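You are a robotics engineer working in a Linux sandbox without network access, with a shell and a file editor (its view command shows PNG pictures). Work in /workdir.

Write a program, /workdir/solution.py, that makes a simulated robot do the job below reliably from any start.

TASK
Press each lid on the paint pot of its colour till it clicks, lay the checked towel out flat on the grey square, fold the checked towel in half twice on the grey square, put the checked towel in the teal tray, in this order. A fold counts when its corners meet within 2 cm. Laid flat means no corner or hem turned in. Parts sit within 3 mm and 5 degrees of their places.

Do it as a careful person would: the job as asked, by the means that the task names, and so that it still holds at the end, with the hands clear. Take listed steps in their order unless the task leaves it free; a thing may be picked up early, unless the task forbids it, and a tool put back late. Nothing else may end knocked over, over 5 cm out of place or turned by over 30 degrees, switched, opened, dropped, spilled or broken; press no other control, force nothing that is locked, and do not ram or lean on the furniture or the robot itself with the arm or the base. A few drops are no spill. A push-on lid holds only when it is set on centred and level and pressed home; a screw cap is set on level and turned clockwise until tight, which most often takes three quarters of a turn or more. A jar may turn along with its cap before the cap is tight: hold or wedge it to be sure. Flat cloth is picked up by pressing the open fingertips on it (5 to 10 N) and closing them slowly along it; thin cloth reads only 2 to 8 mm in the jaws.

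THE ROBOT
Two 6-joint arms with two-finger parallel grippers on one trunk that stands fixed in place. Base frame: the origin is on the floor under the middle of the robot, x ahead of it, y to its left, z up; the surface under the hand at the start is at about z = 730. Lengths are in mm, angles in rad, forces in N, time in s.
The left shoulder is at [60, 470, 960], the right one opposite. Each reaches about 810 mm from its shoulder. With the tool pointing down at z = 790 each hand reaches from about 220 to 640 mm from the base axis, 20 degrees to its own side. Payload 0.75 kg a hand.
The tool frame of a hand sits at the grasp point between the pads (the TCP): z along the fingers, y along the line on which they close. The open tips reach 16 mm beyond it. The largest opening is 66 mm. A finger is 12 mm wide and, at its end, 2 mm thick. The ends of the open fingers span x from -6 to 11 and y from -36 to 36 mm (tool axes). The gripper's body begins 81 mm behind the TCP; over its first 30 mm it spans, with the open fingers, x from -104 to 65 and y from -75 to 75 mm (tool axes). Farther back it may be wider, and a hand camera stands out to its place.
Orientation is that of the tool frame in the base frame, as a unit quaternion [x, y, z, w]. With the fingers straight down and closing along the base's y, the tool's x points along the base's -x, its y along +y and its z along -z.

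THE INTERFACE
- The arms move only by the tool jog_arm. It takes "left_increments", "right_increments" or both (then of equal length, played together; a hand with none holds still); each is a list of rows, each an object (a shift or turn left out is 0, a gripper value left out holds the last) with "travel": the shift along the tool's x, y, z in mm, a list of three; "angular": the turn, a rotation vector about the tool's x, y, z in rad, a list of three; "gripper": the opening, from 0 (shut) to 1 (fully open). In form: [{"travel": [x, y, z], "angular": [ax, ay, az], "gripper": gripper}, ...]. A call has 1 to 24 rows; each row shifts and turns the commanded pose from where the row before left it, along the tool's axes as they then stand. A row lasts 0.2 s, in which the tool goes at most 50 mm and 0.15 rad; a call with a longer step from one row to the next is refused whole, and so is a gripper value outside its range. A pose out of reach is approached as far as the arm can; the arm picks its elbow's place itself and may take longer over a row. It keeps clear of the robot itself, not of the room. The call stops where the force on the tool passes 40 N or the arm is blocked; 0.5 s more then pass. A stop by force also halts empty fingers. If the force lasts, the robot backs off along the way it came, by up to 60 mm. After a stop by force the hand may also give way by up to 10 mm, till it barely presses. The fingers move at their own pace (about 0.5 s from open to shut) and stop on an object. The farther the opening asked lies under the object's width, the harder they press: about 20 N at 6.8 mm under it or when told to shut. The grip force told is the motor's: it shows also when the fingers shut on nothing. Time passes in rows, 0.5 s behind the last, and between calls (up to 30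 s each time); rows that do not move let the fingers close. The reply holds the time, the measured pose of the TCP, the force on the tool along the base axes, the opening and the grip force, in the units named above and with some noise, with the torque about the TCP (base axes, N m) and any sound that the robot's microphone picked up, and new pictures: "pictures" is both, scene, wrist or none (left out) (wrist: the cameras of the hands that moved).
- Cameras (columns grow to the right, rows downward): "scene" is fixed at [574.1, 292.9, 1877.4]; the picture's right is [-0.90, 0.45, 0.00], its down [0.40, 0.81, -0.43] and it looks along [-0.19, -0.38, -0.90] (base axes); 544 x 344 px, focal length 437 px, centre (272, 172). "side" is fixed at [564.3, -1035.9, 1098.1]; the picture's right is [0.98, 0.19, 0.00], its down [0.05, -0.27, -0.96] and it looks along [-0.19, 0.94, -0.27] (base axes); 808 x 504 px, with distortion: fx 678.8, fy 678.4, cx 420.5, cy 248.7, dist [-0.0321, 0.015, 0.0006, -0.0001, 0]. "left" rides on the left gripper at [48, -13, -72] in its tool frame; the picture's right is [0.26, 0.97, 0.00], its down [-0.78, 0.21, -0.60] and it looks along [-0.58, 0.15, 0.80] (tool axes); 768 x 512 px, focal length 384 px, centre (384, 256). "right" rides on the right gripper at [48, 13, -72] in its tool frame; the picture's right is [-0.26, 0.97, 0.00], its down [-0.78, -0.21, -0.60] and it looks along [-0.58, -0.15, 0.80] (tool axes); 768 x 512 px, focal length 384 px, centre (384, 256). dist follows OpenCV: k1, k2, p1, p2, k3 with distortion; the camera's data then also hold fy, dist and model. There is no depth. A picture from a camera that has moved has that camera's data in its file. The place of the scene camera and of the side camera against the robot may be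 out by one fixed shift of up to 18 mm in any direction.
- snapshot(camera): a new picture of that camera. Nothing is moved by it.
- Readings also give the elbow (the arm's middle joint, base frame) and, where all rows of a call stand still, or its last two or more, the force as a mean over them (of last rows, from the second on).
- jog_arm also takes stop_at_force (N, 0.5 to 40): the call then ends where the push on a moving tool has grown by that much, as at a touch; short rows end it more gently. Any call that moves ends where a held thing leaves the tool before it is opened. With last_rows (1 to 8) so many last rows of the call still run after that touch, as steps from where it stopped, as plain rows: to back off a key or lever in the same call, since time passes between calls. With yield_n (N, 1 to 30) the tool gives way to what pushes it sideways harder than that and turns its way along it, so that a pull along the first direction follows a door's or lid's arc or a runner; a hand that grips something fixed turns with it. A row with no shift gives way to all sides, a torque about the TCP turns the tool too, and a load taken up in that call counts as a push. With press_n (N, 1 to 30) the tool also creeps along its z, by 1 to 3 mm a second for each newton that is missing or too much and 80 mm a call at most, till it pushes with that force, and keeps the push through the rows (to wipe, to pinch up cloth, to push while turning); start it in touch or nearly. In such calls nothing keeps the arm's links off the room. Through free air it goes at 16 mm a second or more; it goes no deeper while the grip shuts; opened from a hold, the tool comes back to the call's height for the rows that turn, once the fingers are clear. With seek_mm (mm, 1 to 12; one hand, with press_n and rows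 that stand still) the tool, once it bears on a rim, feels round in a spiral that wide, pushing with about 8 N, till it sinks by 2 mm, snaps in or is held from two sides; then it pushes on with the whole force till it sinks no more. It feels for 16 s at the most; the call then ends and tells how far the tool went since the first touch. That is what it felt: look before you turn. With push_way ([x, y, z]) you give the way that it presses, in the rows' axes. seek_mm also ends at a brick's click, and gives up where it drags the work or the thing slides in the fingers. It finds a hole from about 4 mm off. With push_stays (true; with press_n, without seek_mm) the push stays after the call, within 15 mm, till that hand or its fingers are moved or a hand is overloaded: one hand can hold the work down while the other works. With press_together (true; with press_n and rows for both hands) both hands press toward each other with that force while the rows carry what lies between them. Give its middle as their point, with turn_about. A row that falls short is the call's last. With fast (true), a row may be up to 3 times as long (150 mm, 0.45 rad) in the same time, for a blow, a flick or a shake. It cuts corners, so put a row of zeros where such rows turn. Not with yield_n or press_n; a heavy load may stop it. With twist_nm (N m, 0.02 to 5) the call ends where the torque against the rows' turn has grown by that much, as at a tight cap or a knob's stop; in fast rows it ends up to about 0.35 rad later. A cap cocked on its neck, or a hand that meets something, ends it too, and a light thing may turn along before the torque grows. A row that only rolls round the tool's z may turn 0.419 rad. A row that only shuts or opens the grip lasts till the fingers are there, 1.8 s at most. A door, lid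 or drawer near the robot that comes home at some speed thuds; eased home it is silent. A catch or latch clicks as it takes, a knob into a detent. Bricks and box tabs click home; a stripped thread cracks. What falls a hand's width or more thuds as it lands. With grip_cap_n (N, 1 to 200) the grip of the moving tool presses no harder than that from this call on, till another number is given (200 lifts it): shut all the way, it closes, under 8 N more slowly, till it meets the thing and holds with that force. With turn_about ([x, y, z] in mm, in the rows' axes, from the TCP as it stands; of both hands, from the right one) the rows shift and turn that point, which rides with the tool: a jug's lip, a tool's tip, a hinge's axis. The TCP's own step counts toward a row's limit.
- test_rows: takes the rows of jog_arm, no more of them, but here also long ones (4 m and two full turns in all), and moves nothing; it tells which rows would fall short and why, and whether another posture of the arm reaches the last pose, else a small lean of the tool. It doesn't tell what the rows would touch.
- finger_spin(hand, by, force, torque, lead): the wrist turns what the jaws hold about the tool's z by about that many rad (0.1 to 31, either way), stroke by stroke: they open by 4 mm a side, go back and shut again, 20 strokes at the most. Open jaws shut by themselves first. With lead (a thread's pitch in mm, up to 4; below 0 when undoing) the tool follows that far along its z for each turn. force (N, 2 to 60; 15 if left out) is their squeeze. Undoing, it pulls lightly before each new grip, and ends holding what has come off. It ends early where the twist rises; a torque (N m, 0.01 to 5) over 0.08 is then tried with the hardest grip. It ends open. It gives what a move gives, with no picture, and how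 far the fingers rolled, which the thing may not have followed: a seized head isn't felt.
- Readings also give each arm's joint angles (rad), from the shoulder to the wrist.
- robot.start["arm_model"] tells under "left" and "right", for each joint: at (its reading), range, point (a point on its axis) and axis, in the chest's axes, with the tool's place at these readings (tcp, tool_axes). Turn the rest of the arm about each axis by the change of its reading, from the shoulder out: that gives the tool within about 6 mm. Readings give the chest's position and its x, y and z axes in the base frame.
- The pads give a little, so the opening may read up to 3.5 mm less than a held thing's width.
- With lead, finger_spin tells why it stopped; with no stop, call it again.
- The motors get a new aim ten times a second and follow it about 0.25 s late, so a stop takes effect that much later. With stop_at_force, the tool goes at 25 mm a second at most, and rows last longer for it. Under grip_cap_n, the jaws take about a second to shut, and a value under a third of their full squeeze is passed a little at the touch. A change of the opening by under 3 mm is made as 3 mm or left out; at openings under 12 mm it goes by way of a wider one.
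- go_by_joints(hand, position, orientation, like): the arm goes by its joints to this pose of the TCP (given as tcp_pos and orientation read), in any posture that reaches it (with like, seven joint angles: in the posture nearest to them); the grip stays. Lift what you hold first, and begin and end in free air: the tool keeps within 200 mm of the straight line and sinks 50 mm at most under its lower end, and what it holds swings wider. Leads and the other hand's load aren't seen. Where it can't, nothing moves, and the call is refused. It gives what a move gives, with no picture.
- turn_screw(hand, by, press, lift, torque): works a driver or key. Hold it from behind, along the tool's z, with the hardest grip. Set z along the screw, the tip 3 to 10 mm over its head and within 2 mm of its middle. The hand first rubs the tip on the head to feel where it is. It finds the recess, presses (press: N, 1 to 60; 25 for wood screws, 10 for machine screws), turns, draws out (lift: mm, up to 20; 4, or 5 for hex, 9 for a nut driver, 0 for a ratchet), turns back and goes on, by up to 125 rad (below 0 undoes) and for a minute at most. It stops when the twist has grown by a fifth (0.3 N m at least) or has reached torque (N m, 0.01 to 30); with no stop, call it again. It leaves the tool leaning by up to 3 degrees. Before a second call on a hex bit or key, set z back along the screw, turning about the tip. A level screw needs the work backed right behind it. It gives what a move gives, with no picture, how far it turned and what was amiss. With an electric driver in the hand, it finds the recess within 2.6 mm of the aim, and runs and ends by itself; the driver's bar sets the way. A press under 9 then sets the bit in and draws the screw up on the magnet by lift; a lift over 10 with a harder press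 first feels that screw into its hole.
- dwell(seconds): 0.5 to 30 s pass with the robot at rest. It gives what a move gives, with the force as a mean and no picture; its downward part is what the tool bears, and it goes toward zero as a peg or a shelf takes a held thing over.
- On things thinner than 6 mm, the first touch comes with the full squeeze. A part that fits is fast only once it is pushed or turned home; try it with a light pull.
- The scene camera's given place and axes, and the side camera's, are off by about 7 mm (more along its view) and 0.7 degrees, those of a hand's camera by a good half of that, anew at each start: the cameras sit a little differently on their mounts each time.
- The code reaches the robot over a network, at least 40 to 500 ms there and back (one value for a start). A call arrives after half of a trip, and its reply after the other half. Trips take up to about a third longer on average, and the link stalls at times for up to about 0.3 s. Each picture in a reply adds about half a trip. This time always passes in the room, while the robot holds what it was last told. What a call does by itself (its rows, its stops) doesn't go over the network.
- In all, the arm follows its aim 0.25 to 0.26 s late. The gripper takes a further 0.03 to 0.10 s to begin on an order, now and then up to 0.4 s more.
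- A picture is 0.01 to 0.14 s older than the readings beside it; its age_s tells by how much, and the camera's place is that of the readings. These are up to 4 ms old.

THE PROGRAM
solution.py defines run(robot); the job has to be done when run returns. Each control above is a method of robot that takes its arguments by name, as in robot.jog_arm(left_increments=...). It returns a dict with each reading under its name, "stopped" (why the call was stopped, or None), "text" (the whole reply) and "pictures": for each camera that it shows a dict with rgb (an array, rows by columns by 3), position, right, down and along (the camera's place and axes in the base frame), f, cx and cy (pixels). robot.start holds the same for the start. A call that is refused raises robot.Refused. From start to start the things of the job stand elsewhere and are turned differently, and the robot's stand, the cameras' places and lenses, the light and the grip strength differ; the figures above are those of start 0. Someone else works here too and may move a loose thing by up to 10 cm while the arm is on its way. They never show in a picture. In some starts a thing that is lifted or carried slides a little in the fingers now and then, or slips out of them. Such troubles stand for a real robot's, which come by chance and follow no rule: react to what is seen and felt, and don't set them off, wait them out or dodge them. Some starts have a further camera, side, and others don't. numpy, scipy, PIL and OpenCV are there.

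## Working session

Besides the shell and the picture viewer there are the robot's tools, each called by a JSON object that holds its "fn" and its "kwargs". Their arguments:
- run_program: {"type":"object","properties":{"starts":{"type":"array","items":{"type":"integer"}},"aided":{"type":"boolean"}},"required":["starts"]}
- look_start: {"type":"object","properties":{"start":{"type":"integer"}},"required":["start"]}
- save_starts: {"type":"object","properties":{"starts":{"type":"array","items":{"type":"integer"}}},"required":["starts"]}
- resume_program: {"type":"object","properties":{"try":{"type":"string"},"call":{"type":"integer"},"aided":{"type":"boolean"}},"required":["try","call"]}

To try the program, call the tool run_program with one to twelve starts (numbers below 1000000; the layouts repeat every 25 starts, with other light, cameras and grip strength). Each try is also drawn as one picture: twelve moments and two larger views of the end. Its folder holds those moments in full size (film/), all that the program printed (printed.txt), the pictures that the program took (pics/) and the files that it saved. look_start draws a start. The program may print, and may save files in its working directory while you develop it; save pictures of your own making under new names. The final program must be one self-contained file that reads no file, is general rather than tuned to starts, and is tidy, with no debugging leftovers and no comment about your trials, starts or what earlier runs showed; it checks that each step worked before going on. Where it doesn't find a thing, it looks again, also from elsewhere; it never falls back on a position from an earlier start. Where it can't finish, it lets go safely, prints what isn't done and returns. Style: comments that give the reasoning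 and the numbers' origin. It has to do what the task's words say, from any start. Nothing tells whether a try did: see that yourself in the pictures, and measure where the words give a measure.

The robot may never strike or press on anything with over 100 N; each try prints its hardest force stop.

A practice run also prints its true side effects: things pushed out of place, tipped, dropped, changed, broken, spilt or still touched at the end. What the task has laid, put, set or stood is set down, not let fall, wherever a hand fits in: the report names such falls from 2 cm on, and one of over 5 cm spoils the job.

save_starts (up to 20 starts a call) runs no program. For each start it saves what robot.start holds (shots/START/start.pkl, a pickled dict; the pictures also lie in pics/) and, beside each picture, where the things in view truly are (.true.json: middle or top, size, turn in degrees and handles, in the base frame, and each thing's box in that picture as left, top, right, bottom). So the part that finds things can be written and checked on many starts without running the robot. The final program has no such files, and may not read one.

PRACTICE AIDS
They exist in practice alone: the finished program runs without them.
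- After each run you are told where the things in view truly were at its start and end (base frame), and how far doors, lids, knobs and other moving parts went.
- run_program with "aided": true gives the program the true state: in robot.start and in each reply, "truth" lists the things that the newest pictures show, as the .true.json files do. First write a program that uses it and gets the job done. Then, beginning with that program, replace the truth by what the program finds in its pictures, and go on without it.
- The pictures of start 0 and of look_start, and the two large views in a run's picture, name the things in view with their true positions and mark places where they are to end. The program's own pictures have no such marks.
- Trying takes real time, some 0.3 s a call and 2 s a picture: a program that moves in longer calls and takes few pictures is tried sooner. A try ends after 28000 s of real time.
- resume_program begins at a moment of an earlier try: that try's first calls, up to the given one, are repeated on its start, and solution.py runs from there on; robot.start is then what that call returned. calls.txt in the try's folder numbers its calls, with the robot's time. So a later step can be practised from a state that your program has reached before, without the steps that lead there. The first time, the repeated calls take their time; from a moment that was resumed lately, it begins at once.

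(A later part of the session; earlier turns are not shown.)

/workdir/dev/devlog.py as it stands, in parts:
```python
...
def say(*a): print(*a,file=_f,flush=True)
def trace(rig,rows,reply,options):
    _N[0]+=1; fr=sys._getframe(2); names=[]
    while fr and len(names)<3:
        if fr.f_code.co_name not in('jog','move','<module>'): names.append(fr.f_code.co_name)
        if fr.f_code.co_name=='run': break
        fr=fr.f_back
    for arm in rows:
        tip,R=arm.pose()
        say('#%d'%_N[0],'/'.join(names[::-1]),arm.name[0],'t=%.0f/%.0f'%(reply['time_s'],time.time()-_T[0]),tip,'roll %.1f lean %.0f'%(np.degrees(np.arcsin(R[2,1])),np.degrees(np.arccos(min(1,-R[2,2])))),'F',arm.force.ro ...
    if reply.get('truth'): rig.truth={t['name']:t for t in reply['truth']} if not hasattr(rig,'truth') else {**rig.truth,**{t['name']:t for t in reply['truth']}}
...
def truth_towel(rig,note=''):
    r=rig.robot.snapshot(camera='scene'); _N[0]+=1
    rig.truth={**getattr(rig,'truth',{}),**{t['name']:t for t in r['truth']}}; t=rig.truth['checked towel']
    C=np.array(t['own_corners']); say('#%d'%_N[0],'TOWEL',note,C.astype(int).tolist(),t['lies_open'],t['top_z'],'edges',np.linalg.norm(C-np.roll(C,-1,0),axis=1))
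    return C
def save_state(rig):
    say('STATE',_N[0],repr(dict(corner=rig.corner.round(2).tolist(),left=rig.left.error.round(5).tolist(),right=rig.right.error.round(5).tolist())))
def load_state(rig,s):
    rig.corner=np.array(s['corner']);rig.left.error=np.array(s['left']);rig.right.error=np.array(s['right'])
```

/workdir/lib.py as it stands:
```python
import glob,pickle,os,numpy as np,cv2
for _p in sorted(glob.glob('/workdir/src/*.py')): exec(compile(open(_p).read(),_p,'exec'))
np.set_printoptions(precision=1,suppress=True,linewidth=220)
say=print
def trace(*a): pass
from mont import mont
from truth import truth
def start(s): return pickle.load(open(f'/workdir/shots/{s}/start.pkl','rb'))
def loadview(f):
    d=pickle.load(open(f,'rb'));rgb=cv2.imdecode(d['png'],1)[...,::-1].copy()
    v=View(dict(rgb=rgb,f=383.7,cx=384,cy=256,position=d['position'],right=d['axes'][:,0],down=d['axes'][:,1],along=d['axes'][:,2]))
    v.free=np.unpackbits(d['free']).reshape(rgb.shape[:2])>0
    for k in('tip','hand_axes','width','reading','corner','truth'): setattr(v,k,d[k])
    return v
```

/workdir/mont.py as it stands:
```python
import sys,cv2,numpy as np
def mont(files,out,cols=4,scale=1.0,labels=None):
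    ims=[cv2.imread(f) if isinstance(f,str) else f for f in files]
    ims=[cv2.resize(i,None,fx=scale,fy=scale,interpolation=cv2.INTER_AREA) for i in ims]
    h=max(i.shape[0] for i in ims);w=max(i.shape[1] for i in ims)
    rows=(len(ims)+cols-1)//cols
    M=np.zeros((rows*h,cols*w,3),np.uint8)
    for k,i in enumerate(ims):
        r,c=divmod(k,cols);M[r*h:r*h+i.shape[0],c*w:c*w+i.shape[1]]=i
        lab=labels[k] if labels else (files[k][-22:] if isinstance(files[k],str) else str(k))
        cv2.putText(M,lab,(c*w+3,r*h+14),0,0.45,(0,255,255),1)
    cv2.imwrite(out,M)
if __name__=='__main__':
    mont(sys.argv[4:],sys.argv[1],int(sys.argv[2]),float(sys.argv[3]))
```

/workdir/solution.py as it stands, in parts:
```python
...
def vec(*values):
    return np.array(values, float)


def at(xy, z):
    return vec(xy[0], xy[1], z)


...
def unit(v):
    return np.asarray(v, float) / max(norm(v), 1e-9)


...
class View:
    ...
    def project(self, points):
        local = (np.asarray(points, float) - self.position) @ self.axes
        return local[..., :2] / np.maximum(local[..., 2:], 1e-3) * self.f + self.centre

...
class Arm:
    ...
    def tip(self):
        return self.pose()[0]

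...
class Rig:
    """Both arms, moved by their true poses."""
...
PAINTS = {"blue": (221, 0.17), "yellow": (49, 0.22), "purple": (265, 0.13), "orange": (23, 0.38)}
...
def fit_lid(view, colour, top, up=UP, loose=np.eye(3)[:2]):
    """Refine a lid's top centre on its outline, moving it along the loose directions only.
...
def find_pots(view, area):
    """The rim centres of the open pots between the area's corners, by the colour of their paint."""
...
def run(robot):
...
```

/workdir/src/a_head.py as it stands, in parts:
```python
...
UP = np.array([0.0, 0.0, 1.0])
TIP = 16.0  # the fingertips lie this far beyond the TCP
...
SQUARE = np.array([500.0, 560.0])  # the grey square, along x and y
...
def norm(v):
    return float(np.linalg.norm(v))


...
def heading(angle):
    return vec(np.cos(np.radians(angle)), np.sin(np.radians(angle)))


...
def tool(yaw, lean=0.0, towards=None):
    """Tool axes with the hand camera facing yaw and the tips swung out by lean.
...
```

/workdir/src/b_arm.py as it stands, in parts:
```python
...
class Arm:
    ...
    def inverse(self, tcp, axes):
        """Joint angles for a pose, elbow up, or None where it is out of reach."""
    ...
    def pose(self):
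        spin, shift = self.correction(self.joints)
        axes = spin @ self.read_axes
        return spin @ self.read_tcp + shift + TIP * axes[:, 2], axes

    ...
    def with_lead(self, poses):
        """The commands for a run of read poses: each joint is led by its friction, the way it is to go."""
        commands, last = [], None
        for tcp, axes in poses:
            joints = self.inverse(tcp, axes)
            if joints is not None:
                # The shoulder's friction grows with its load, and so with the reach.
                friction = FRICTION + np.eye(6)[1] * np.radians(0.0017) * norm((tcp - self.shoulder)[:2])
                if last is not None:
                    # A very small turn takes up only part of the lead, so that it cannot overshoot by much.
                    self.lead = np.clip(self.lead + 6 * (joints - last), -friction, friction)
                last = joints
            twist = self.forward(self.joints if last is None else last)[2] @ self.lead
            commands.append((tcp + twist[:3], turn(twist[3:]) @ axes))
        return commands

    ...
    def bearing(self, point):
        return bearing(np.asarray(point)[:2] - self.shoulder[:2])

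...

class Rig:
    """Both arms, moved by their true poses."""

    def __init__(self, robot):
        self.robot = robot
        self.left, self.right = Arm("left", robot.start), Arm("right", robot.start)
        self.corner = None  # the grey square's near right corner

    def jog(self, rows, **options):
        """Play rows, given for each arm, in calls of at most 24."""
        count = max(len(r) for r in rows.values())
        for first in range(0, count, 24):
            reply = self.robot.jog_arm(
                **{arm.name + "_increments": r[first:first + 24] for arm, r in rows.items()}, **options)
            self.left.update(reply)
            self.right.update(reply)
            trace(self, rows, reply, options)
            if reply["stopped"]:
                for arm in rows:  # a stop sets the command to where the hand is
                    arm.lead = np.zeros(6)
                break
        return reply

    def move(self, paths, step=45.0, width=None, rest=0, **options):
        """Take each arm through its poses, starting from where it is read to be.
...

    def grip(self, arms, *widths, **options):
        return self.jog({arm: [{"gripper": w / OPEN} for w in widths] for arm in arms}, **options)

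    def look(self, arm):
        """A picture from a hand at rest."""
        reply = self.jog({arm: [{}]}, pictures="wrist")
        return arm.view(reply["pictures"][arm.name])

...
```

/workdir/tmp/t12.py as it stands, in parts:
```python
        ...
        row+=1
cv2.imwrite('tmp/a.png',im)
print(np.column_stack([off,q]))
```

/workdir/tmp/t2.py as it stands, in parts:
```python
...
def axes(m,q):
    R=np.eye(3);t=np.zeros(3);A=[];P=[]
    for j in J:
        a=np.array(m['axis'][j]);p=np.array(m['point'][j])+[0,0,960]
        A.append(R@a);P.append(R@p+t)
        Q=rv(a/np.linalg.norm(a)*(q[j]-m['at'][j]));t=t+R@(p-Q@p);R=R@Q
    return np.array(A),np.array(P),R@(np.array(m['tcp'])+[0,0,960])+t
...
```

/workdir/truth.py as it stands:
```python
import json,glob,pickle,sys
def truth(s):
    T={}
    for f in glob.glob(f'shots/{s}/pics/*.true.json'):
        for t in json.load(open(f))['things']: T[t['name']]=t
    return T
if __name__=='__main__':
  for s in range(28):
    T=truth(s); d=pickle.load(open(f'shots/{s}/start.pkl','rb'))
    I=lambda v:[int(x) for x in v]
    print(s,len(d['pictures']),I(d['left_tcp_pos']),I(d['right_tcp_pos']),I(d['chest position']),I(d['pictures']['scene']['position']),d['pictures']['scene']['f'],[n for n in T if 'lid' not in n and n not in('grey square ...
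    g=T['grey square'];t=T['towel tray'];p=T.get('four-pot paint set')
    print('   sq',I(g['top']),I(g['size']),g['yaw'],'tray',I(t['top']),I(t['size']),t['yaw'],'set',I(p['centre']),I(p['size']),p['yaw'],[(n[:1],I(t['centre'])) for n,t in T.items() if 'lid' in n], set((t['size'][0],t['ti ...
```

```bash
cd /workdir; cat > tmp/t13.py <<'E'
from lib import *
ims=[]
for s,ks in((9,(46,57,77,88,108,119,139)),):
  fs=sorted(glob.glob(f'runs/011_start{s}/v*_right.pkl'))
  for f in fs:
    k=int(f[-13:-10])
    if k in ks or f==fs[-1]:
        v=loadview(f);pots=find_pots(v,(vec(300,-540),vec(560,-440)))
        col=list(PAINTS)[int((v.tip[0]-315)//55)]
        t,sh=fit_lid(v,col,at(v.tip,776.5));t,sh=fit_lid(v,col,t)
        names=list(PAINTS);pred=None
        if len(pots)>=2:
            st,fi=np.polyfit([names.index(n) for n in pots],np.array(list(pots.values())),1);pred=fi+unit(st)*0+st*names.index(col)
        print(k,col,t,round(sh,2),{k:p[:2] for k,p in pots.items()},'pred',pred)
        u,w=v.project(t).astype(int);im=cv2.copyMakeBorder(v.rgb[...,::-1],99,99,99,99,0)[w:w+200,u:u+200];ims.append(cv2.resize(im,None,fx=2,fy=2,interpolation=cv2.INTER_CUBIC))
mont(ims,'tmp/a.png',4,1)
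E
python3 -c "exec(open('tmp/t13.py').read())"
cat > mk.py <<'E'
import sys,glob,pickle,re
args=sys.argv[1:]; extra=''
if '--from' in args:
    i=args.index('--from'); run=args[i+1]; del args[i:i+2]
    s=int(run.split('start')[1])%25
    d=pickle.load(open(f'/workdir/shots/{s}/start.pkl','rb'))
    st=[l for l in open(f'/workdir/runs/{run}/log.txt') if l.startswith('STATE')][0].split(' ',2)[2]
    extra=f"\nMODEL={d['arm_model']!r}\nSTATE={st}\ndef resumed(robot):\n    robot.start['arm_model']=MODEL; robot.start['chest position']=[0,0,960]\n    rig=Rig(robot); load_state(rig,STATE); save_state(rig); return rig\n"
parts=[open(p).read() for p in sorted(glob.glob('/workdir/src/*.py'))]
parts+= [open('/workdir/dev/devlog.py').read(),extra]+[open(p).read() for p in args]
s='\n'.join(parts); compile(s,'s','exec'); open('/workdir/solution.py','w').write(s)
E
sed -i "s/or 'thud' in l)/or 'heard' in l)/; s/(reply\['stopped'\] or '')\[:90\]/('STOP '+reply['stopped'].split(':',1)[-1][:44] if reply['stopped'] else '')/" dev/devlog.py
```

```text
46 blue [ 341.4 -480.5  776.5] 0.76 {'yellow': array([ 395.5, -483.7]), 'purple': array([ 448.7, -486.6]), 'orange': array([ 502.1, -489.5])} pred [ 342.2 -480.8  771. ]
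57 blue [ 343.2 -480.6  776.5] 0.79 {'yellow': array([ 397.3, -483.9]), 'purple': array([ 450.6, -486.8]), 'orange': array([ 504. , -489.7])} pred [ 343.9 -481.   771. ]
77 yellow [ 396.3 -482.   776.5] 0.89 {'purple': array([ 449.8, -485.9]), 'orange': array([ 503.2, -489.3])} pred [ 396.4 -482.5  771. ]
88 yellow [ 398.8 -481.9  776.5] 0.99 {'purple': array([ 453. , -485.8]), 'orange': array([ 506.3, -489.3])} pred [ 399.7 -482.3  771. ]
108 purple [ 452.6 -486.5  776.5] 0.62 {'orange': array([ 507.1, -490.2])} pred None
119 purple [ 455.4 -485.8  776.5] 0.6 {'orange': array([ 510.6, -489.6])} pred None
139 orange [ 508.9 -491.6  776.5] 1.0 {} pred None
150 orange [ 499.7 -487.   776.5] 0.35 {} pred None
```

View /workdir/tmp/a.png

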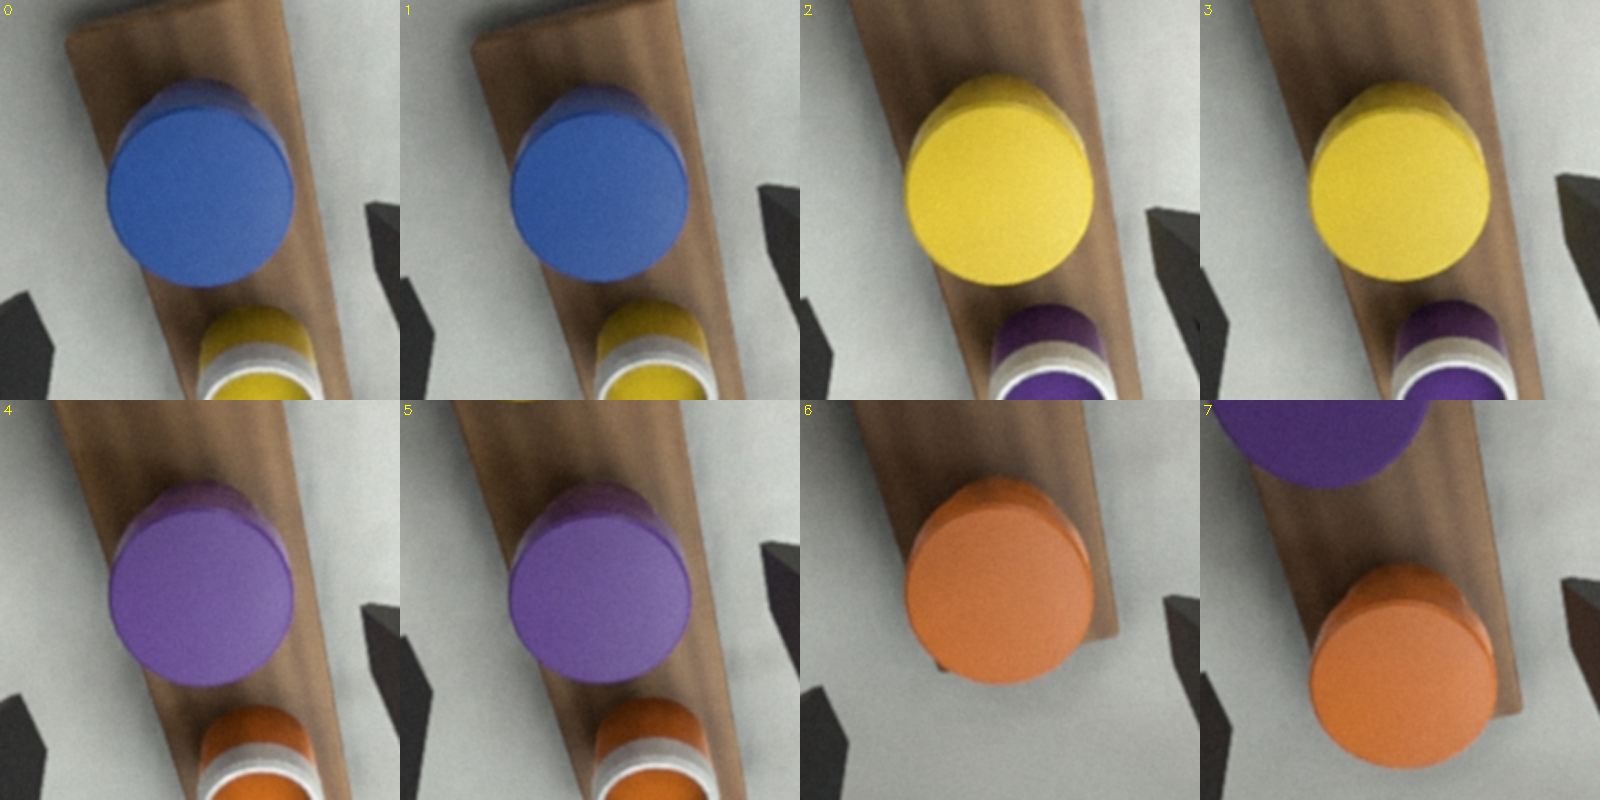

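```bash
cd /workdir; cat > dev/e10.py <<'E'
def run(robot):
    rig=resumed(robot); a=rig.right
    t=vec(343.2,-480.6,777); R=tool(a.bearing(t))
    for name,off in (('again',(-1,0)),('in',(-7,0)),('left',(0,6)),('right',(0,-6))):
        say(name)
        rig.move({a:(at(t[:2]+off,797),R)},step=10); rig.move({a:(at(t[:2]+off,784),R)},step=10)
        r=rig.move({a:(at(t[:2]+off,765),R)},step=3,stop_at_force=5)
        for f in (12,20,30):
            if 'snap' in r['text']: break
            r=rig.jog({a:[{}]*6},press_n=f)
        if 'snap' in r['text']: break
    rig.move({a:(at(t,830),R)},step=20)
    truth_towel(rig)
E
python3 mk.py dev/e10.py --from 011_start9
```

```text
(no output)
```

{"fn": "resume_program", "kwargs": {"try": "011_start9", "call": 54, "aided": true}}

```text
start 9: the program ran to its end; ended at 139 s after 26 calls; force stops 0; side effects: none; picture: runs/012_start9/film.png
truly, at the start (base frame, mm): four-pot paint set middle [422.0, -487.0, 750.0], turned -93.0 degrees; blue paint lid middle [269.0, -422.0, 735.0], turned 26.0 degrees; yellow paint lid middle [251.0, -360.0, 735.0], turned 175.0 degrees; purple paint lid middle [320.0, -336.0, 735.0], turned 146.0 degrees; orange paint lid middle [365.0, -410.0, 735.0], turned -167.0 degrees; checked towel middle [384.0, -223.0, 750.0], its own corners [[333.0, -113.0, 731.0], [300.0, -173.0, 731.0], [474.0, -338.0, 737.0], [407.0, -223.0, 787.0]], 23% lying open; grey square top [480.0, 195.0, 730.0], turned -90.0 degrees; towel tray top [600.0, -249.0, 734.0], turned -82.0 degrees; teal tray middle [600.0, -249.0, 742.0], turned -82.0 degrees
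truly, at the end (base frame, mm): four-pot paint set middle [429.0, -489.0, 750.0], turned -93.0 degrees; blue paint lid middle [348.0, -485.0, 770.0], turned 10.0 degrees; yellow paint lid middle [251.0, -360.0, 735.0], turned 175.0 degrees; purple paint lid middle [320.0, -336.0, 735.0], turned 146.0 degrees; orange paint lid middle [365.0, -410.0, 735.0], turned -167.0 degrees; checked towel middle [384.0, -223.0, 750.0], its own corners [[333.0, -113.0, 731.0], [300.0, -173.0, 731.0], [474.0, -338.0, 737.0], [407.0, -223.0, 787.0]], 23% lying open; grey square top [480.0, 195.0, 730.0], turned -90.0 degrees; towel tray top [600.0, -249.0, 734.0], turned -82.0 degrees; teal tray middle [600.0, -249.0, 742.0], turned -82.0 degrees; yellow t-shirt middle [447.0, 599.0, 782.0], its own corners (two of the hem, then the upper outer ends) [[544.0, 630.0, 779.0], [541.0, 566.0, 785.0], [475.0, 544.0, 780.0], [468.0, 655.0, 780.0]], the middle of its top edge [546.0, 600.0, 777.0], 27% lying open; folded yellow t-shirt middle [465.0, 593.0, 760.0], turned -89.0 degrees; folded yellow t-shirt middle [460.0, 597.0, 740.0], turned -91.0 degrees
```

```bash
cd /workdir; cut -c1-170 runs/012*/log.txt | tail -n +2
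```

```text
again
#1 run r t=99/96 [ 338.4 -479.5  785.7] roll 0.1 lean 1 F [-1  0 -2] w 9.6 0.2 
#2 run r t=100/97 [ 342.8 -480.1  785.6] roll -0.0 lean 0 F [1 0 0] w 9.6 0.0 
#3 run r t=102/98 [ 342.7 -480.2  777.2] roll -0.1 lean 0 F [0 1 4] w 9.6 0.1 STOP  the force on the tool changed by as much as
#4 run r t=104/100 [ 344.1 -480.6  777.1] roll -0.1 lean 1 F [-1  0 11] w 9.6 0.0 
#5 run r t=106/103 [ 345.1 -480.5  776.9] roll -0.1 lean 1 F [-6  0 25] w 9.6 0.1 
#6 run r t=108/105 [ 345.5 -480.6  776.6] roll -0.1 lean 1 F [-12  -2  37] w 9.6 0.0 
in
#7 run r t=109/106 [ 333.2 -479.3  784.2] roll 0.1 lean 1 F [ 4  0 -3] w 9.6 0.2 
#8 run r t=110/107 [ 336.1 -480.4  784.8] roll 0.1 lean 0 F [ 4  0 -2] w 9.6 0.0 
#9 run r t=112/109 [ 336.4 -480.7  777.2] roll 0.0 lean 0 F [-1  1  6] w 9.6 0.2 STOP  the force on the tool changed by as much as
#10 run r t=114/111 [ 337.9 -480.9  777.2] roll -0.1 lean 0 F [-6 -1 18] w 9.6 0.1 
#11 run r t=116/113 [ 338.3 -481.   777.1] roll -0.1 lean 1 F [-7  1 26] w 9.6 0.1 
#12 run r t=118/116 [ 338.9 -481.   776.8] roll 0.1 lean 1 F [-11  -2  36] w 9.6 0.0 
left
#13 run r t=119/117 [ 338.8 -474.3  785.1] roll -0.1 lean 1 F [ 0  0 -3] w 9.6 0.0 
#14 run r t=120/118 [ 343.1 -473.4  784.8] roll 0.1 lean 0 F [-2  0  2] w 9.6 0.1 
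#15 run r t=122/120 [ 344.4 -474.   777.1] roll 0.2 lean 0 F [0 1 6] w 9.6 0.1 STOP  the force on the tool changed by as much as
#16 run r t=123/122 [ 346.2 -474.4  777. ] roll 0.1 lean 1 F [-3  2 13] w 9.6 0.1 
#17 run r t=125/125 [ 346.8 -474.4  776.8] roll 0.1 lean 1 F [-7  0 25] w 9.6 0.1 
#18 run r t=127/129 [ 347.9 -474.   776.7] roll 0.1 lean 1 F [-11   0  38] w 9.6 0.1 
right
#19 run r t=128/131 [ 338.4 -485.7  783.1] roll 0.3 lean 1 F [-1  1 -3] w 9.6 0.1 
#20 run r t=129/132 [ 342.2 -487.   785. ] roll 0.1 lean 0 F [ 0 -1 -2] w 9.6 0.0 
#21 run r t=132/134 [ 344.7 -486.4  776.9] roll -0.0 lean 0 F [0 1 4] w 9.6 0.0 STOP  the force on the tool changed by as much as
#22 run r t=133/137 [ 346.6 -486.6  777.1] roll -0.1 lean 1 F [-1  0 10] w 9.6 0.0 
#23 run r t=135/140 [ 347.  -486.6  776.8] roll -0.1 lean 1 F [-7 -1 25] w 9.6 0.1 
#24 run r t=137/143 [ 348.1 -486.6  776.6] roll -0.2 lean 1 F [-10   0  36] w 9.6 0.0 
#25 run r t=138/144 [ 338.3 -479.7  816.1] roll 0.0 lean 1 F [-1  1 -3] w 9.6 0.1 
#26 TOWEL  [[333, -113, 731], [300, -173, 731], [474, -338, 737], [407, -223, 787]] 0.23 790.0 edges [ 68.5 239.9 142.2 143.9]
```

```bash
cd /workdir; cat > dev/e10.py <<'E'
def run(robot):
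    rig=resumed(robot); a=rig.right
    t=vec(343.2,-480.6,777); R=tool(a.bearing(t))
    rig.move({a:(at(t,820),R)},step=20); rig.grip([a],48)
    rig.move({a:(at(t,815),R)},step=20); v=rig.look(a); say(rig.truth['blue paint lid'],rig.truth['four-pot paint set'])
    t,sh=fit_lid(v,'blue',t); say(t,sh)
    for z in (790,779,771): rig.move({a:(at(t,z),R)},step=10)
    rig.grip([a],0)
    for z in (774,777,781,786): rig.move({a:(at(t,z),R)},step=3)
    v=rig.look(a); say(rig.truth['blue paint lid'],rig.truth['four-pot paint set'])
    for z in (780,776,772): rig.move({a:(at(t,z),R)},step=3)
    r=rig.move({a:(at(t,760),R)},step=3,stop_at_force=5)
    for f in (8,14,20):
        r=rig.jog({a:[{}]*6},press_n=f)
        if 'snap' in r['text']: break
    rig.grip([a],48);rig.move({a:(at(t,820),R)},step=20)
    truth_towel(rig)
E
python3 mk.py dev/e10.py --from 011_start9
```

```text
(no output)
```

{"fn": "resume_program", "kwargs": {"try": "011_start9", "call": 54, "aided": true}}

```text
start 9: the program ran to its end; ended at 125 s after 23 calls; force stops 0; side effects: none; picture: runs/013_start9/film.png
truly, at the start (base frame, mm): four-pot paint set middle [422.0, -487.0, 750.0], turned -93.0 degrees; blue paint lid middle [269.0, -422.0, 735.0], turned 26.0 degrees; yellow paint lid middle [251.0, -360.0, 735.0], turned 175.0 degrees; purple paint lid middle [320.0, -336.0, 735.0], turned 146.0 degrees; orange paint lid middle [365.0, -410.0, 735.0], turned -167.0 degrees; checked towel middle [384.0, -223.0, 750.0], its own corners [[333.0, -113.0, 731.0], [300.0, -173.0, 731.0], [474.0, -338.0, 737.0], [407.0, -223.0, 787.0]], 23% lying open; grey square top [480.0, 195.0, 730.0], turned -90.0 degrees; towel tray top [600.0, -249.0, 734.0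], turned -82.0 degrees; teal tray middle [600.0, -249.0, 742.0], turned -82.0 degrees
truly, at the end (base frame, mm): four-pot paint set middle [425.0, -487.0, 750.0], turned -93.0 degrees; blue paint lid middle [344.0, -482.0, 770.0], turned 10.0 degrees; yellow paint lid middle [251.0, -360.0, 735.0], turned 175.0 degrees; purple paint lid middle [320.0, -336.0, 735.0], turned 146.0 degrees; orange paint lid middle [365.0, -410.0, 735.0], turned -167.0 degrees; checked towel middle [384.0, -223.0, 750.0], its own corners [[333.0, -113.0, 731.0], [300.0, -173.0, 731.0], [474.0, -338.0, 737.0], [407.0, -223.0, 787.0]], 23% lying open; grey square top [480.0, 195.0, 730.0], turned -90.0 degrees; towel tray top [600.0, -249.0, 734.0], turned -82.0 degrees; teal tray middle [600.0, -249.0, 742.0], turned -82.0 degrees; yellow t-shirt middle [447.0, 599.0, 782.0], its own corners (two of the hem, then the upper outer ends) [[544.0, 630.0, 779.0], [541.0, 566.0, 785.0], [475.0, 544.0, 780.0], [468.0, 655.0, 780.0]], the middle of its top edge [546.0, 600.0, 777.0], 27% lying open; folded yellow t-shirt middle [465.0, 593.0, 760.0], turned -89.0 degrees; folded yellow t-shirt middle [460.0, 597.0, 740.0], turned -91.0 degrees
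```

```bash
cd /workdir; cut -c1-370 runs/013*/log.txt | tail -n +2
```

```text
#1 run r t=99/4 [ 339.3 -479.2  808.5] roll -0.0 lean 1 F [ 0  0 -2] w 9.6 0.2 
#2 run/grip r t=100/5 [ 339.8 -478.9  809.8] roll -0.0 lean 1 F [ 0  0 -4] w 47.6 0.0 
#3 run r t=101/5 [ 342.2 -480.3  814.5] roll 0.3 lean 1 F [ 0  0 -3] w 47.6 0.0 
#4 run/look r t=102/8 [ 343.  -480.7  815.3] roll 0.3 lean 0 F [ 0  1 -3] w 47.6 0.1 
{'name': 'blue paint lid', 'centre': [342.0, -483.0, 770.0], 'size': [34.0, 34.0, 11.0], 'yaw': 10.0, 'tilt': 0, 'foot_top_z': [764.0, 775.0]} {'name': 'four-pot paint set', 'centre': [423.0, -487.0, 750.0], 'size': [44.0, 216.0, 41.0], 'yaw': -93.0, 'tilt': 0, 'foot_top_z': [730.0, 771.0]}
[ 343.2 -480.2  777. ] 0.7638888888888888
#5 run r t=104/10 [ 344.5 -480.9  790.5] roll 0.0 lean 0 F [2 0 2] w 47.6 0.0 
#6 run r t=105/11 [ 343.2 -479.8  779.3] roll -0.0 lean 0 F [1 0 2] w 47.6 0.0 
#7 run r t=106/13 [ 343.  -479.9  770.7] roll 0.2 lean 0 F [ 1 -1  2] w 47.6 0.1 
#8 run/grip r t=107/15 [ 342.5 -479.8  769.6] roll 0.2 lean 0 F [1 0 5] w 32.8 30.0 
#9 run r t=108/17 [ 342.  -480.   772.4] roll -0.1 lean 0 F [ 0  0 -4] w 32.8 30.3 
#10 run r t=109/19 [ 344.3 -479.9  777.7] roll -0.2 lean 0 F [ 0  0 -5] w 32.8 30.4 
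#11 run r t=110/21 [ 342.6 -479.2  781. ] roll 0.1 lean 0 F [ 0  0 -5] w 32.8 30.4 
#12 run r t=111/22 [ 343.5 -481.7  787.4] roll 0.0 lean 0 F [ 0  0 -5] w 32.8 30.1 
#13 run/look r t=112/25 [ 343.6 -481.7  787.6] roll 0.0 lean 0 F [-1  0 -4] w 32.8 29.9 
{'name': 'blue paint lid', 'centre': [343.0, -484.0, 787.0], 'size': [34.0, 34.0, 11.0], 'yaw': 9.0, 'tilt': 5, 'foot_top_z': [780.0, 795.0]} {'name': 'four-pot paint set', 'centre': [421.0, -488.0, 761.0], 'size': [44.0, 216.0, 41.0], 'yaw': -93.0, 'tilt': 5, 'foot_top_z': [730.0, 791.0]}
#14 run r t=114/28 [ 343.1 -480.2  779.6] roll 0.1 lean 0 F [ 2 -1  2] w 32.8 30.6 
#15 run r t=115/30 [ 342.7 -480.   776.6] roll 0.1 lean 0 F [ 0 -1  2] w 32.8 29.6 
#16 run r t=116/32 [ 343.1 -479.9  772. ] roll 0.1 lean 0 F [ 1 -2  1] w 32.8 29.6 
#17 run r t=117/34 [ 343.7 -480.1  769.4] roll -0.2 lean 0 F [0 0 4] w 32.8 29.5 STOP  the force on the tool changed by as much as
#18 run r t=119/38 [ 344.5 -480.   769.5] roll -0.0 lean 0 F [-4  0 13] w 32.8 30.3 
#19 run r t=121/41 [ 344.7 -480.   769.4] roll -0.0 lean 0 F [-5 -1 16] w 32.8 30.8 
#20 run r t=123/46 [ 345.9 -480.   768. ] roll -0.0 lean 1 F [-7  0 20] w 32.8 29.4 
#21 run/grip r t=124/48 [ 344.7 -480.   763.1] roll 0.0 lean 0 F [0 1 2] w 47.8 0.0 
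#22 run r t=125/50 [ 340.3 -478.8  814.6] roll 0.3 lean 1 F [-1  0 -3] w 47.8 0.0 
#23 TOWEL  [[333, -113, 731], [300, -173, 731], [474, -338, 737], [407, -223, 787]] 0.23 790.0 edges [ 68.5 239.9 142.2 143.9]
```

```bash
cd /workdir; sed -n '/^#40/,/^#55/p' runs/011_start9/log.txt | cut -c1-330; cat > dev/e10.py <<'E'
def run(robot):
    say([l for l in robot.start['text'].split('\n') if not l.startswith(('left','right'))])
E
python3 mk.py dev/e10.py --from 011_start9
```

```text
#40 run r t=78/106 [ 342.8 -480.3  777.9] roll 0.1 lean 0 F [-4  0  1] w 32.8 30.3 
#41 run r t=79/107 [ 344.4 -480.7  774.4] roll 0.2 lean 0 F [2 0 2] w 32.8 29.9 
#42 run r t=81/109 [ 342.5 -481.5  769.5] roll -0.2 lean 0 F [2 1 3] w 32.8 29.4 
   TXT []
#43 run/look r t=82/111 [ 342.5 -481.5  769.4] roll -0.2 lean 0 F [2 0 5] w 32.8 29.4 
#44 run/grip r t=82/112 [ 342.1 -481.5  769.1] roll -0.2 lean 0 F [2 0 1] w 47.8 0.2 
#45 run r t=84/113 [ 342.1 -479.4  814.1] roll 0.1 lean 0 F [-3  0 -3] w 47.8 0.1 
#46 run/look r t=85/114 [ 342.7 -479.3  814.8] roll 0.1 lean 0 F [-2  0 -4] w 47.8 0.1 
on pot [ 1.2 -1.2  0.3] 0.9444444444444444
#47 run r t=86/116 [ 344.6 -482.   792.8] roll 0.1 lean 0 F [1 0 2] w 9.6 0.1 
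#48 run r t=87/116 [ 344.6 -482.1  784.7] roll 0.1 lean 0 F [1 0 2] w 9.6 0.1 
#49 run r t=89/118 [ 344.6 -481.8  777.1] roll 0.1 lean 0 F [0 1 5] w 9.6 0.0 stopped in row 5 (right hand): the force on the tool changed by as much as was asked; the 
   TXT ["stopped in row 5 (right hand): the force on the tool changed by as much as was asked; the commanded pose now lies on the row's line, as far along as the tool got"]
#50 run r t=90/120 [ 345.3 -481.8  777. ] roll 0.0 lean 0 F [-3  0 15] w 9.6 0.0 
   TXT []
#51 run r t=92/122 [ 345.6 -481.8  777.1] roll 0.0 lean 0 F [-5 -2 20] w 9.6 0.0 
   TXT []
#52 run r t=94/124 [ 345.7 -481.9  777. ] roll 0.0 lean 0 F [-6  0 22] w 9.6 0.1 
   TXT []
#53 run r t=96/126 [ 346.2 -482.   776.9] roll 0.0 lean 1 F [-8  0 28] w 9.6 0.1 
   TXT []
#54 run r t=98/128 [ 346.7 -481.9  776.8] roll 0.0 lean 1 F [-9  1 31] w 9.6 0.0 
   TXT []
#55 run r t=99/130 [ 339.3 -480.1  818.8] roll 0.0 lean 1 F [-2  0 -3] w 9.6 0.1 
```

```bash
cd /workdir; cat > tmp/t14.py <<'E'
from lib import *
for s in range(25):
    T=truth(s);c=np.array(T['grey square']['top'][:2]);out=[]
    for k,t in T.items():
        if 'lid' in k or 'set' in k:
            p=np.array(t['centre'][:2])
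            if 'set' in k: p=p+81*heading(t['yaw']+90)*np.sign(heading(t['yaw']+90)[0])
            r=norm(p-(60,-470))
            if p[0]-c[0]>50 or r>540 or p[0]<270: out.append((k[:6],p.astype(int).tolist(),'dx',int(p[0]-c[0]),'r',int(r)))
    print(s,c,out)
E
python3 -c "exec(open('tmp/t14.py').read())"; ls runs/011_start9/film | head -20; python3 - <<'E'
import cv2,numpy as np
a=cv2.imread('/workdir/shots/0/pics/000_side.png');print(a.shape)
import glob
fs=[f for f in glob.glob('/workdir/shots/*/pics/000_side.png')][:4]
ims=[cv2.imread(f) for f in fs]
cv2.imwrite('/workdir/tmp/a.png',np.vstack([np.hstack([cv2.resize(i,(808,504)) for i in ims[:2]]),np.hstack([cv2.resize(i,(808,504)) for i in ims[2:]])]))
E
```

```text
0 [430. 195.] [('four-p', [492, -517], 'dx', 62, 'r', 434)]
1 [480. 195.] [('yellow', [595, -445], 'dx', 115, 'r', 535)]
2 [480. 195.] [('yellow', [613, -474], 'dx', 133, 'r', 553)]
3 [480. 295.] [('purple', [263, -271], 'dx', -217, 'r', 284)]
4 [480. 195.] [('purple', [248, -439], 'dx', -232, 'r', 190), ('orange', [561, -512], 'dx', 81, 'r', 502)]
5 [480. 195.] [('yellow', [639, -464], 'dx', 159, 'r', 579), ('purple', [258, -296], 'dx', -222, 'r', 263)]
6 [480. 195.] [('four-p', [538, -520], 'dx', 58, 'r', 481)]
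7 [480. 195.] [('yellow', [591, -421], 'dx', 111, 'r', 533), ('orange', [537, -446], 'dx', 57, 'r', 477)]
8 [530. 245.] [('four-p', [624, -444], 'dx', 94, 'r', 565)]
9 [480. 195.] [('blue p', [269, -422], 'dx', -211, 'r', 214), ('yellow', [251, -360], 'dx', -229, 'r', 220)]
10 [530. 245.] []
11 [480. 195.] [('blue p', [253, -437], 'dx', -227, 'r', 195), ('orange', [610, -441], 'dx', 130, 'r', 550)]
12 [480. 295.] [('yellow', [587, -374], 'dx', 107, 'r', 535), ('purple', [265, -330], 'dx', -215, 'r', 248)]
13 [480. 295.] [('orange', [552, -345], 'dx', 72, 'r', 507)]
14 [480. 195.] [('orange', [586, -454], 'dx', 106, 'r', 526)]
15 [480. 245.] [('yellow', [269, -417], 'dx', -211, 'r', 215), ('purple', [268, -302], 'dx', -212, 'r', 267)]
16 [480. 195.] []
17 [530. 245.] [('purple', [627, -438], 'dx', 97, 'r', 567)]
18 [480. 195.] []
19 [480. 295.] [('blue p', [265, -396], 'dx', -215, 'r', 217)]
20 [480. 195.] [('purple', [260, -418], 'dx', -220, 'r', 206)]
21 [530. 245.] [('orange', [712, -402], 'dx', 182, 'r', 655)]
22 [480. 245.] [('yellow', [634, -333], 'dx', 154, 'r', 590)]
23 [530. 345.] [('orange', [596, -364], 'dx', 66, 'r', 546)]
24 [480. 245.] [('four-p', [583, -459], 'dx', 103, 'r', 523), ('yellow', [680, -406], 'dx', 200, 'r', 623), ('orange', [266, -386], 'dx', -214, 'r', 222)]
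00_0s.png
01_19s.png
02_37s.png
03_60s.png
04_76s.png
05_92s.png
06_104s.png
07_123s.png
08_145s.png
09_173s.png
10_203s.png
11_225s.png
(504, 808, 3)
```

View /workdir/tmp/a.png

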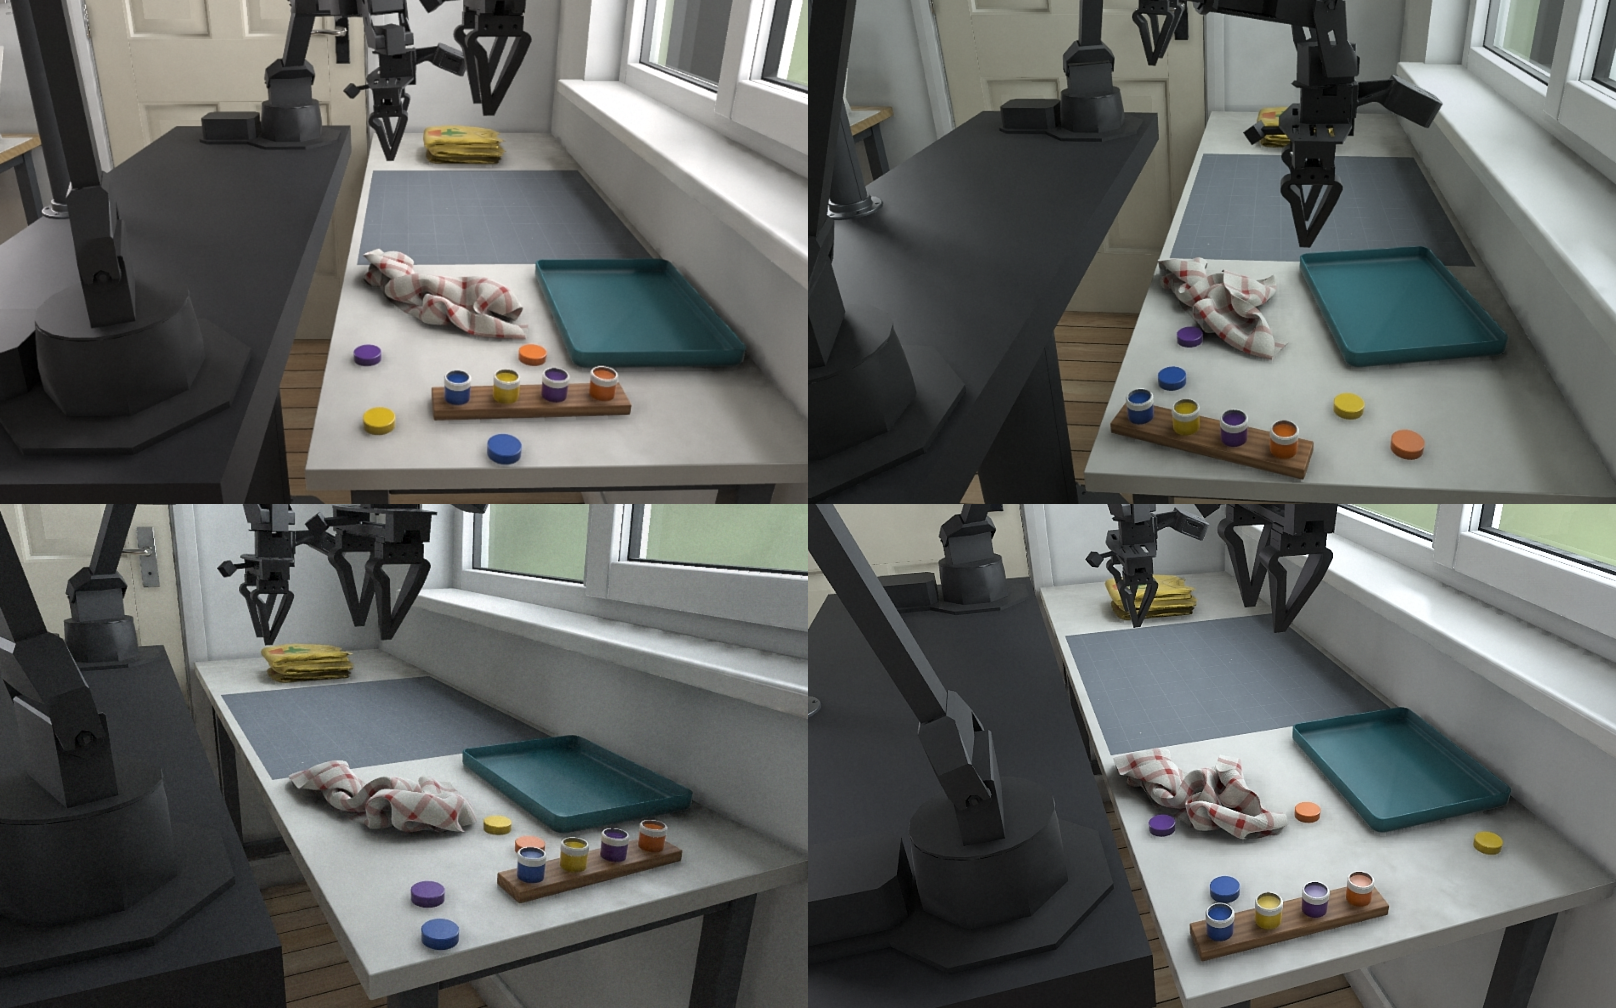

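```bash
cd /workdir; python3 - <<'E'
p='/workdir/src/b_arm.py';s=open(p).read()
s=s.replace("self.lead + 6 * (joints - last)","self.lead + 4 * (joints - last)")
s=s.replace('''        self.corner = None  # the grey square's near right corner
''','''        self.corner = None  # the grey square's near right corner
        self.snaps = 0  # how many have been heard
''')
s=s.replace('''            trace(self, rows''','''            self.snaps += any(line.startswith("heard") and ("snap" in line or "click" in line)
                              for line in reply["text"].splitlines())
            trace(self, rows''')
s=s.replace('''

class Rig:''','''
# The hand's outermost points in tool axes, from the fingertips: the box on its
# bracket, the finger rail, the camera and the wrist.
HULL = np.array([(x, side * y, z) for side in (-1, 1) for xs, y, zs in (
    ((-110, -65), 25, (-100, -151)), ((-22, 22), 75, (-97, -127)), ((65,), 30, (-78, -104)),
    ((-35, 35), 35, (-160, -230))) for x in xs for z in zs])
# The room: the wall and its sill in x from the square's corner; the robot's own bench.
WALL, SILL, SILL_Z = 515.0, 462.0, 900.0
BENCH_X, BENCH_Z = 178.0, 832.0
OVER_ALL = 850.0  # fingertips at this height clear everything on the counter


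class Rig:''')
s=s.replace('''    def grip(self''','''    def room(self, arm, tip, axes):
        """By how many mm a pose is clear of the furniture and of the arm's own limits."""
        tcp = tip - TIP * axes[:, 2]
        joints = arm.inverse(tcp, axes)
        if joints is None:
            return -100.0
        x, _, z = (tip + HULL @ axes.T).T
        ahead = self.corner[0] + np.where(z > SILL_Z - 20, SILL, WALL) - x
        behind = np.maximum(x - BENCH_X, z - BENCH_Z) + 8  # the robot keeps off its bench by itself
        stops = np.minimum(joints - arm.range[:, 0], arm.range[:, 1] - joints)
        return min(ahead.min(), behind.min(), z.min() - 765,  # the tray's rim and the pots lie lower
                   600 - norm(tcp - 200 * axes[:, 2] - arm.shoulder),
                   np.degrees(stops.min()), np.degrees(abs(joints[4])))  # a straight wrist cannot be steered

    def best_axes(self, arm, tip, options, rise=50.0):
        """Of (cost, axes) options the cheapest with room at tip and rise above it."""
        def total(option):
            room = min(self.room(arm, tip + UP * lift, option[1]) for lift in (0, rise))
            return option[0] + 6 * max(0.0, 14 - room) + 30 * max(0.0, 5 - room)

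        return min(options, key=total)[1]

    def travel(self, arm, tip, axes, height=OVER_ALL, **options):
        """Go to a pose over the top of things, turning the hand only well away from sill and bench."""
        def stage(point):
            return vec(np.clip(point[0], 270, self.corner[0] + 300), point[1], max(point[2], height))

        here, here_axes = arm.pose()
        path = [(at(here, max(here[2], min(height, here[2] + 45))), here_axes), (stage(here), here_axes),
                (stage(tip), axes), (at(tip, max(tip[2], min(height, tip[2] + 20))), axes), (tip, axes)]
        path = [pose for pose, before in zip(path, [(here, here_axes)] + path)
                if norm(pose[0] - before[0]) > 1 or pose[1] is not before[1]]
        return self.move({arm: path}, **options)

    def grip(self''')
open(p,'w').write(s)
E
cat > tmp/t15.py <<'E'
from lib import *
import time
for s in range(25):
    T=truth(s);c=np.array(T['grey square']['top'][:2]);out=[]
    class R: start=start(s)
    rig=Rig(R);rig.corner=c-SQUARE/2;a=rig.right
    for k,t in T.items():
        if 'lid' in k or 'set' in k:
            p=np.array(t['centre'][:2]);z=734
            if 'set' in k: p=p+81*heading(t['yaw']+90)*np.sign(heading(t['yaw']+90)[0]);z=770
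            if p[0]-c[0]>90 or p[0]<256:
                b=a.bearing(p);t0=time.time()
                opts=[(abs(dy)/15+2*abs(l),tool(b+dy,l),dy,l) for dy in range(-165,166,15) for l in(0,8,-8,16,-16,24,-24,32,-32)]
                ax=rig.best_axes(a,at(p,z),opts);o=[o for o in opts if o[1] is ax][0]
                out.append((k[:6],int(p[0]),'dx',int(p[0]-c[0]),o[2:],[int(rig.room(a,at(p,z+d),ax)) for d in(0,50)],np.degrees(a.inverse(at(p,z)-16*ax[:,2],ax)).astype(int).tolist(),round(time.time()-t0,1)))
    if out: print(s,*out)
print(np.degrees(a.range).T)
E
python3 -c "exec(open('tmp/t15.py').read())"
```

```text
1 ('yellow', 595, 'dx', 115, (-60, 0), [16, 16], [2, 52, 66, 0, 61, 59], 0.4)
2 ('yellow', 613, 'dx', 133, (-135, -8), [18, 20], [-2, 51, 68, 7, 53, 128], 0.5)
4 ('purple', 248, 'dx', -232, (0, -8), [20, 30], [9, 15, 147, 0, 25, 0], 0.3)
5 ('yellow', 639, 'dx', 159, (165, -16), [16, 12], [2, 50, 73, -7, 40, -158], 0.7)
7 ('yellow', 591, 'dx', 111, (-60, 0), [17, 17], [5, 52, 67, 0, 60, 59], 0.4)
8 ('four-p', 624, 'dx', 94, (45, 0), [13, 17], [2, 56, 51, 0, 72, -44], 0.6)
9 ('yellow', 251, 'dx', -229, (-30, 0), [15, 30], [29, 14, 147, 1, 18, 27], 0.3)
11 ('blue p', 253, 'dx', -227, (0, 0), [13, 25], [9, 12, 152, 0, 15, 0], 0.3) ('orange', 610, 'dx', 130, (135, 0), [14, 13], [3, 55, 61, 0, 62, -134], 0.5)
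12 ('yellow', 587, 'dx', 107, (45, 0), [17, 21], [10, 52, 66, 0, 61, -44], 0.4)
14 ('orange', 586, 'dx', 106, (-60, 0), [19, 24], [1, 50, 70, 0, 59, 59], 0.4)
17 ('purple', 627, 'dx', 97, (0, 8), [16, 18], [3, 53, 64, 0, 54, 0], 0.6)
21 ('orange', 712, 'dx', 182, (165, -24), [7, -2], [8, 62, 50, -10, 43, -156], 1.5)
22 ('yellow', 634, 'dx', 154, (150, -16), [16, 17], [16, 53, 65, -12, 47, -139], 0.9)
24 ('four-p', 583, 'dx', 103, (45, 0), [13, 13], [1, 46, 70, 0, 63, -44], 0.4) ('yellow', 680, 'dx', 200, (165, -32), [-4, -6], [9, 52, 75, -25, 23, -140], 1.3)
[[-175. -104.    2. -175. -105. -175.]
 [ 175.   70.  178.  175.  126.  175.]]
```

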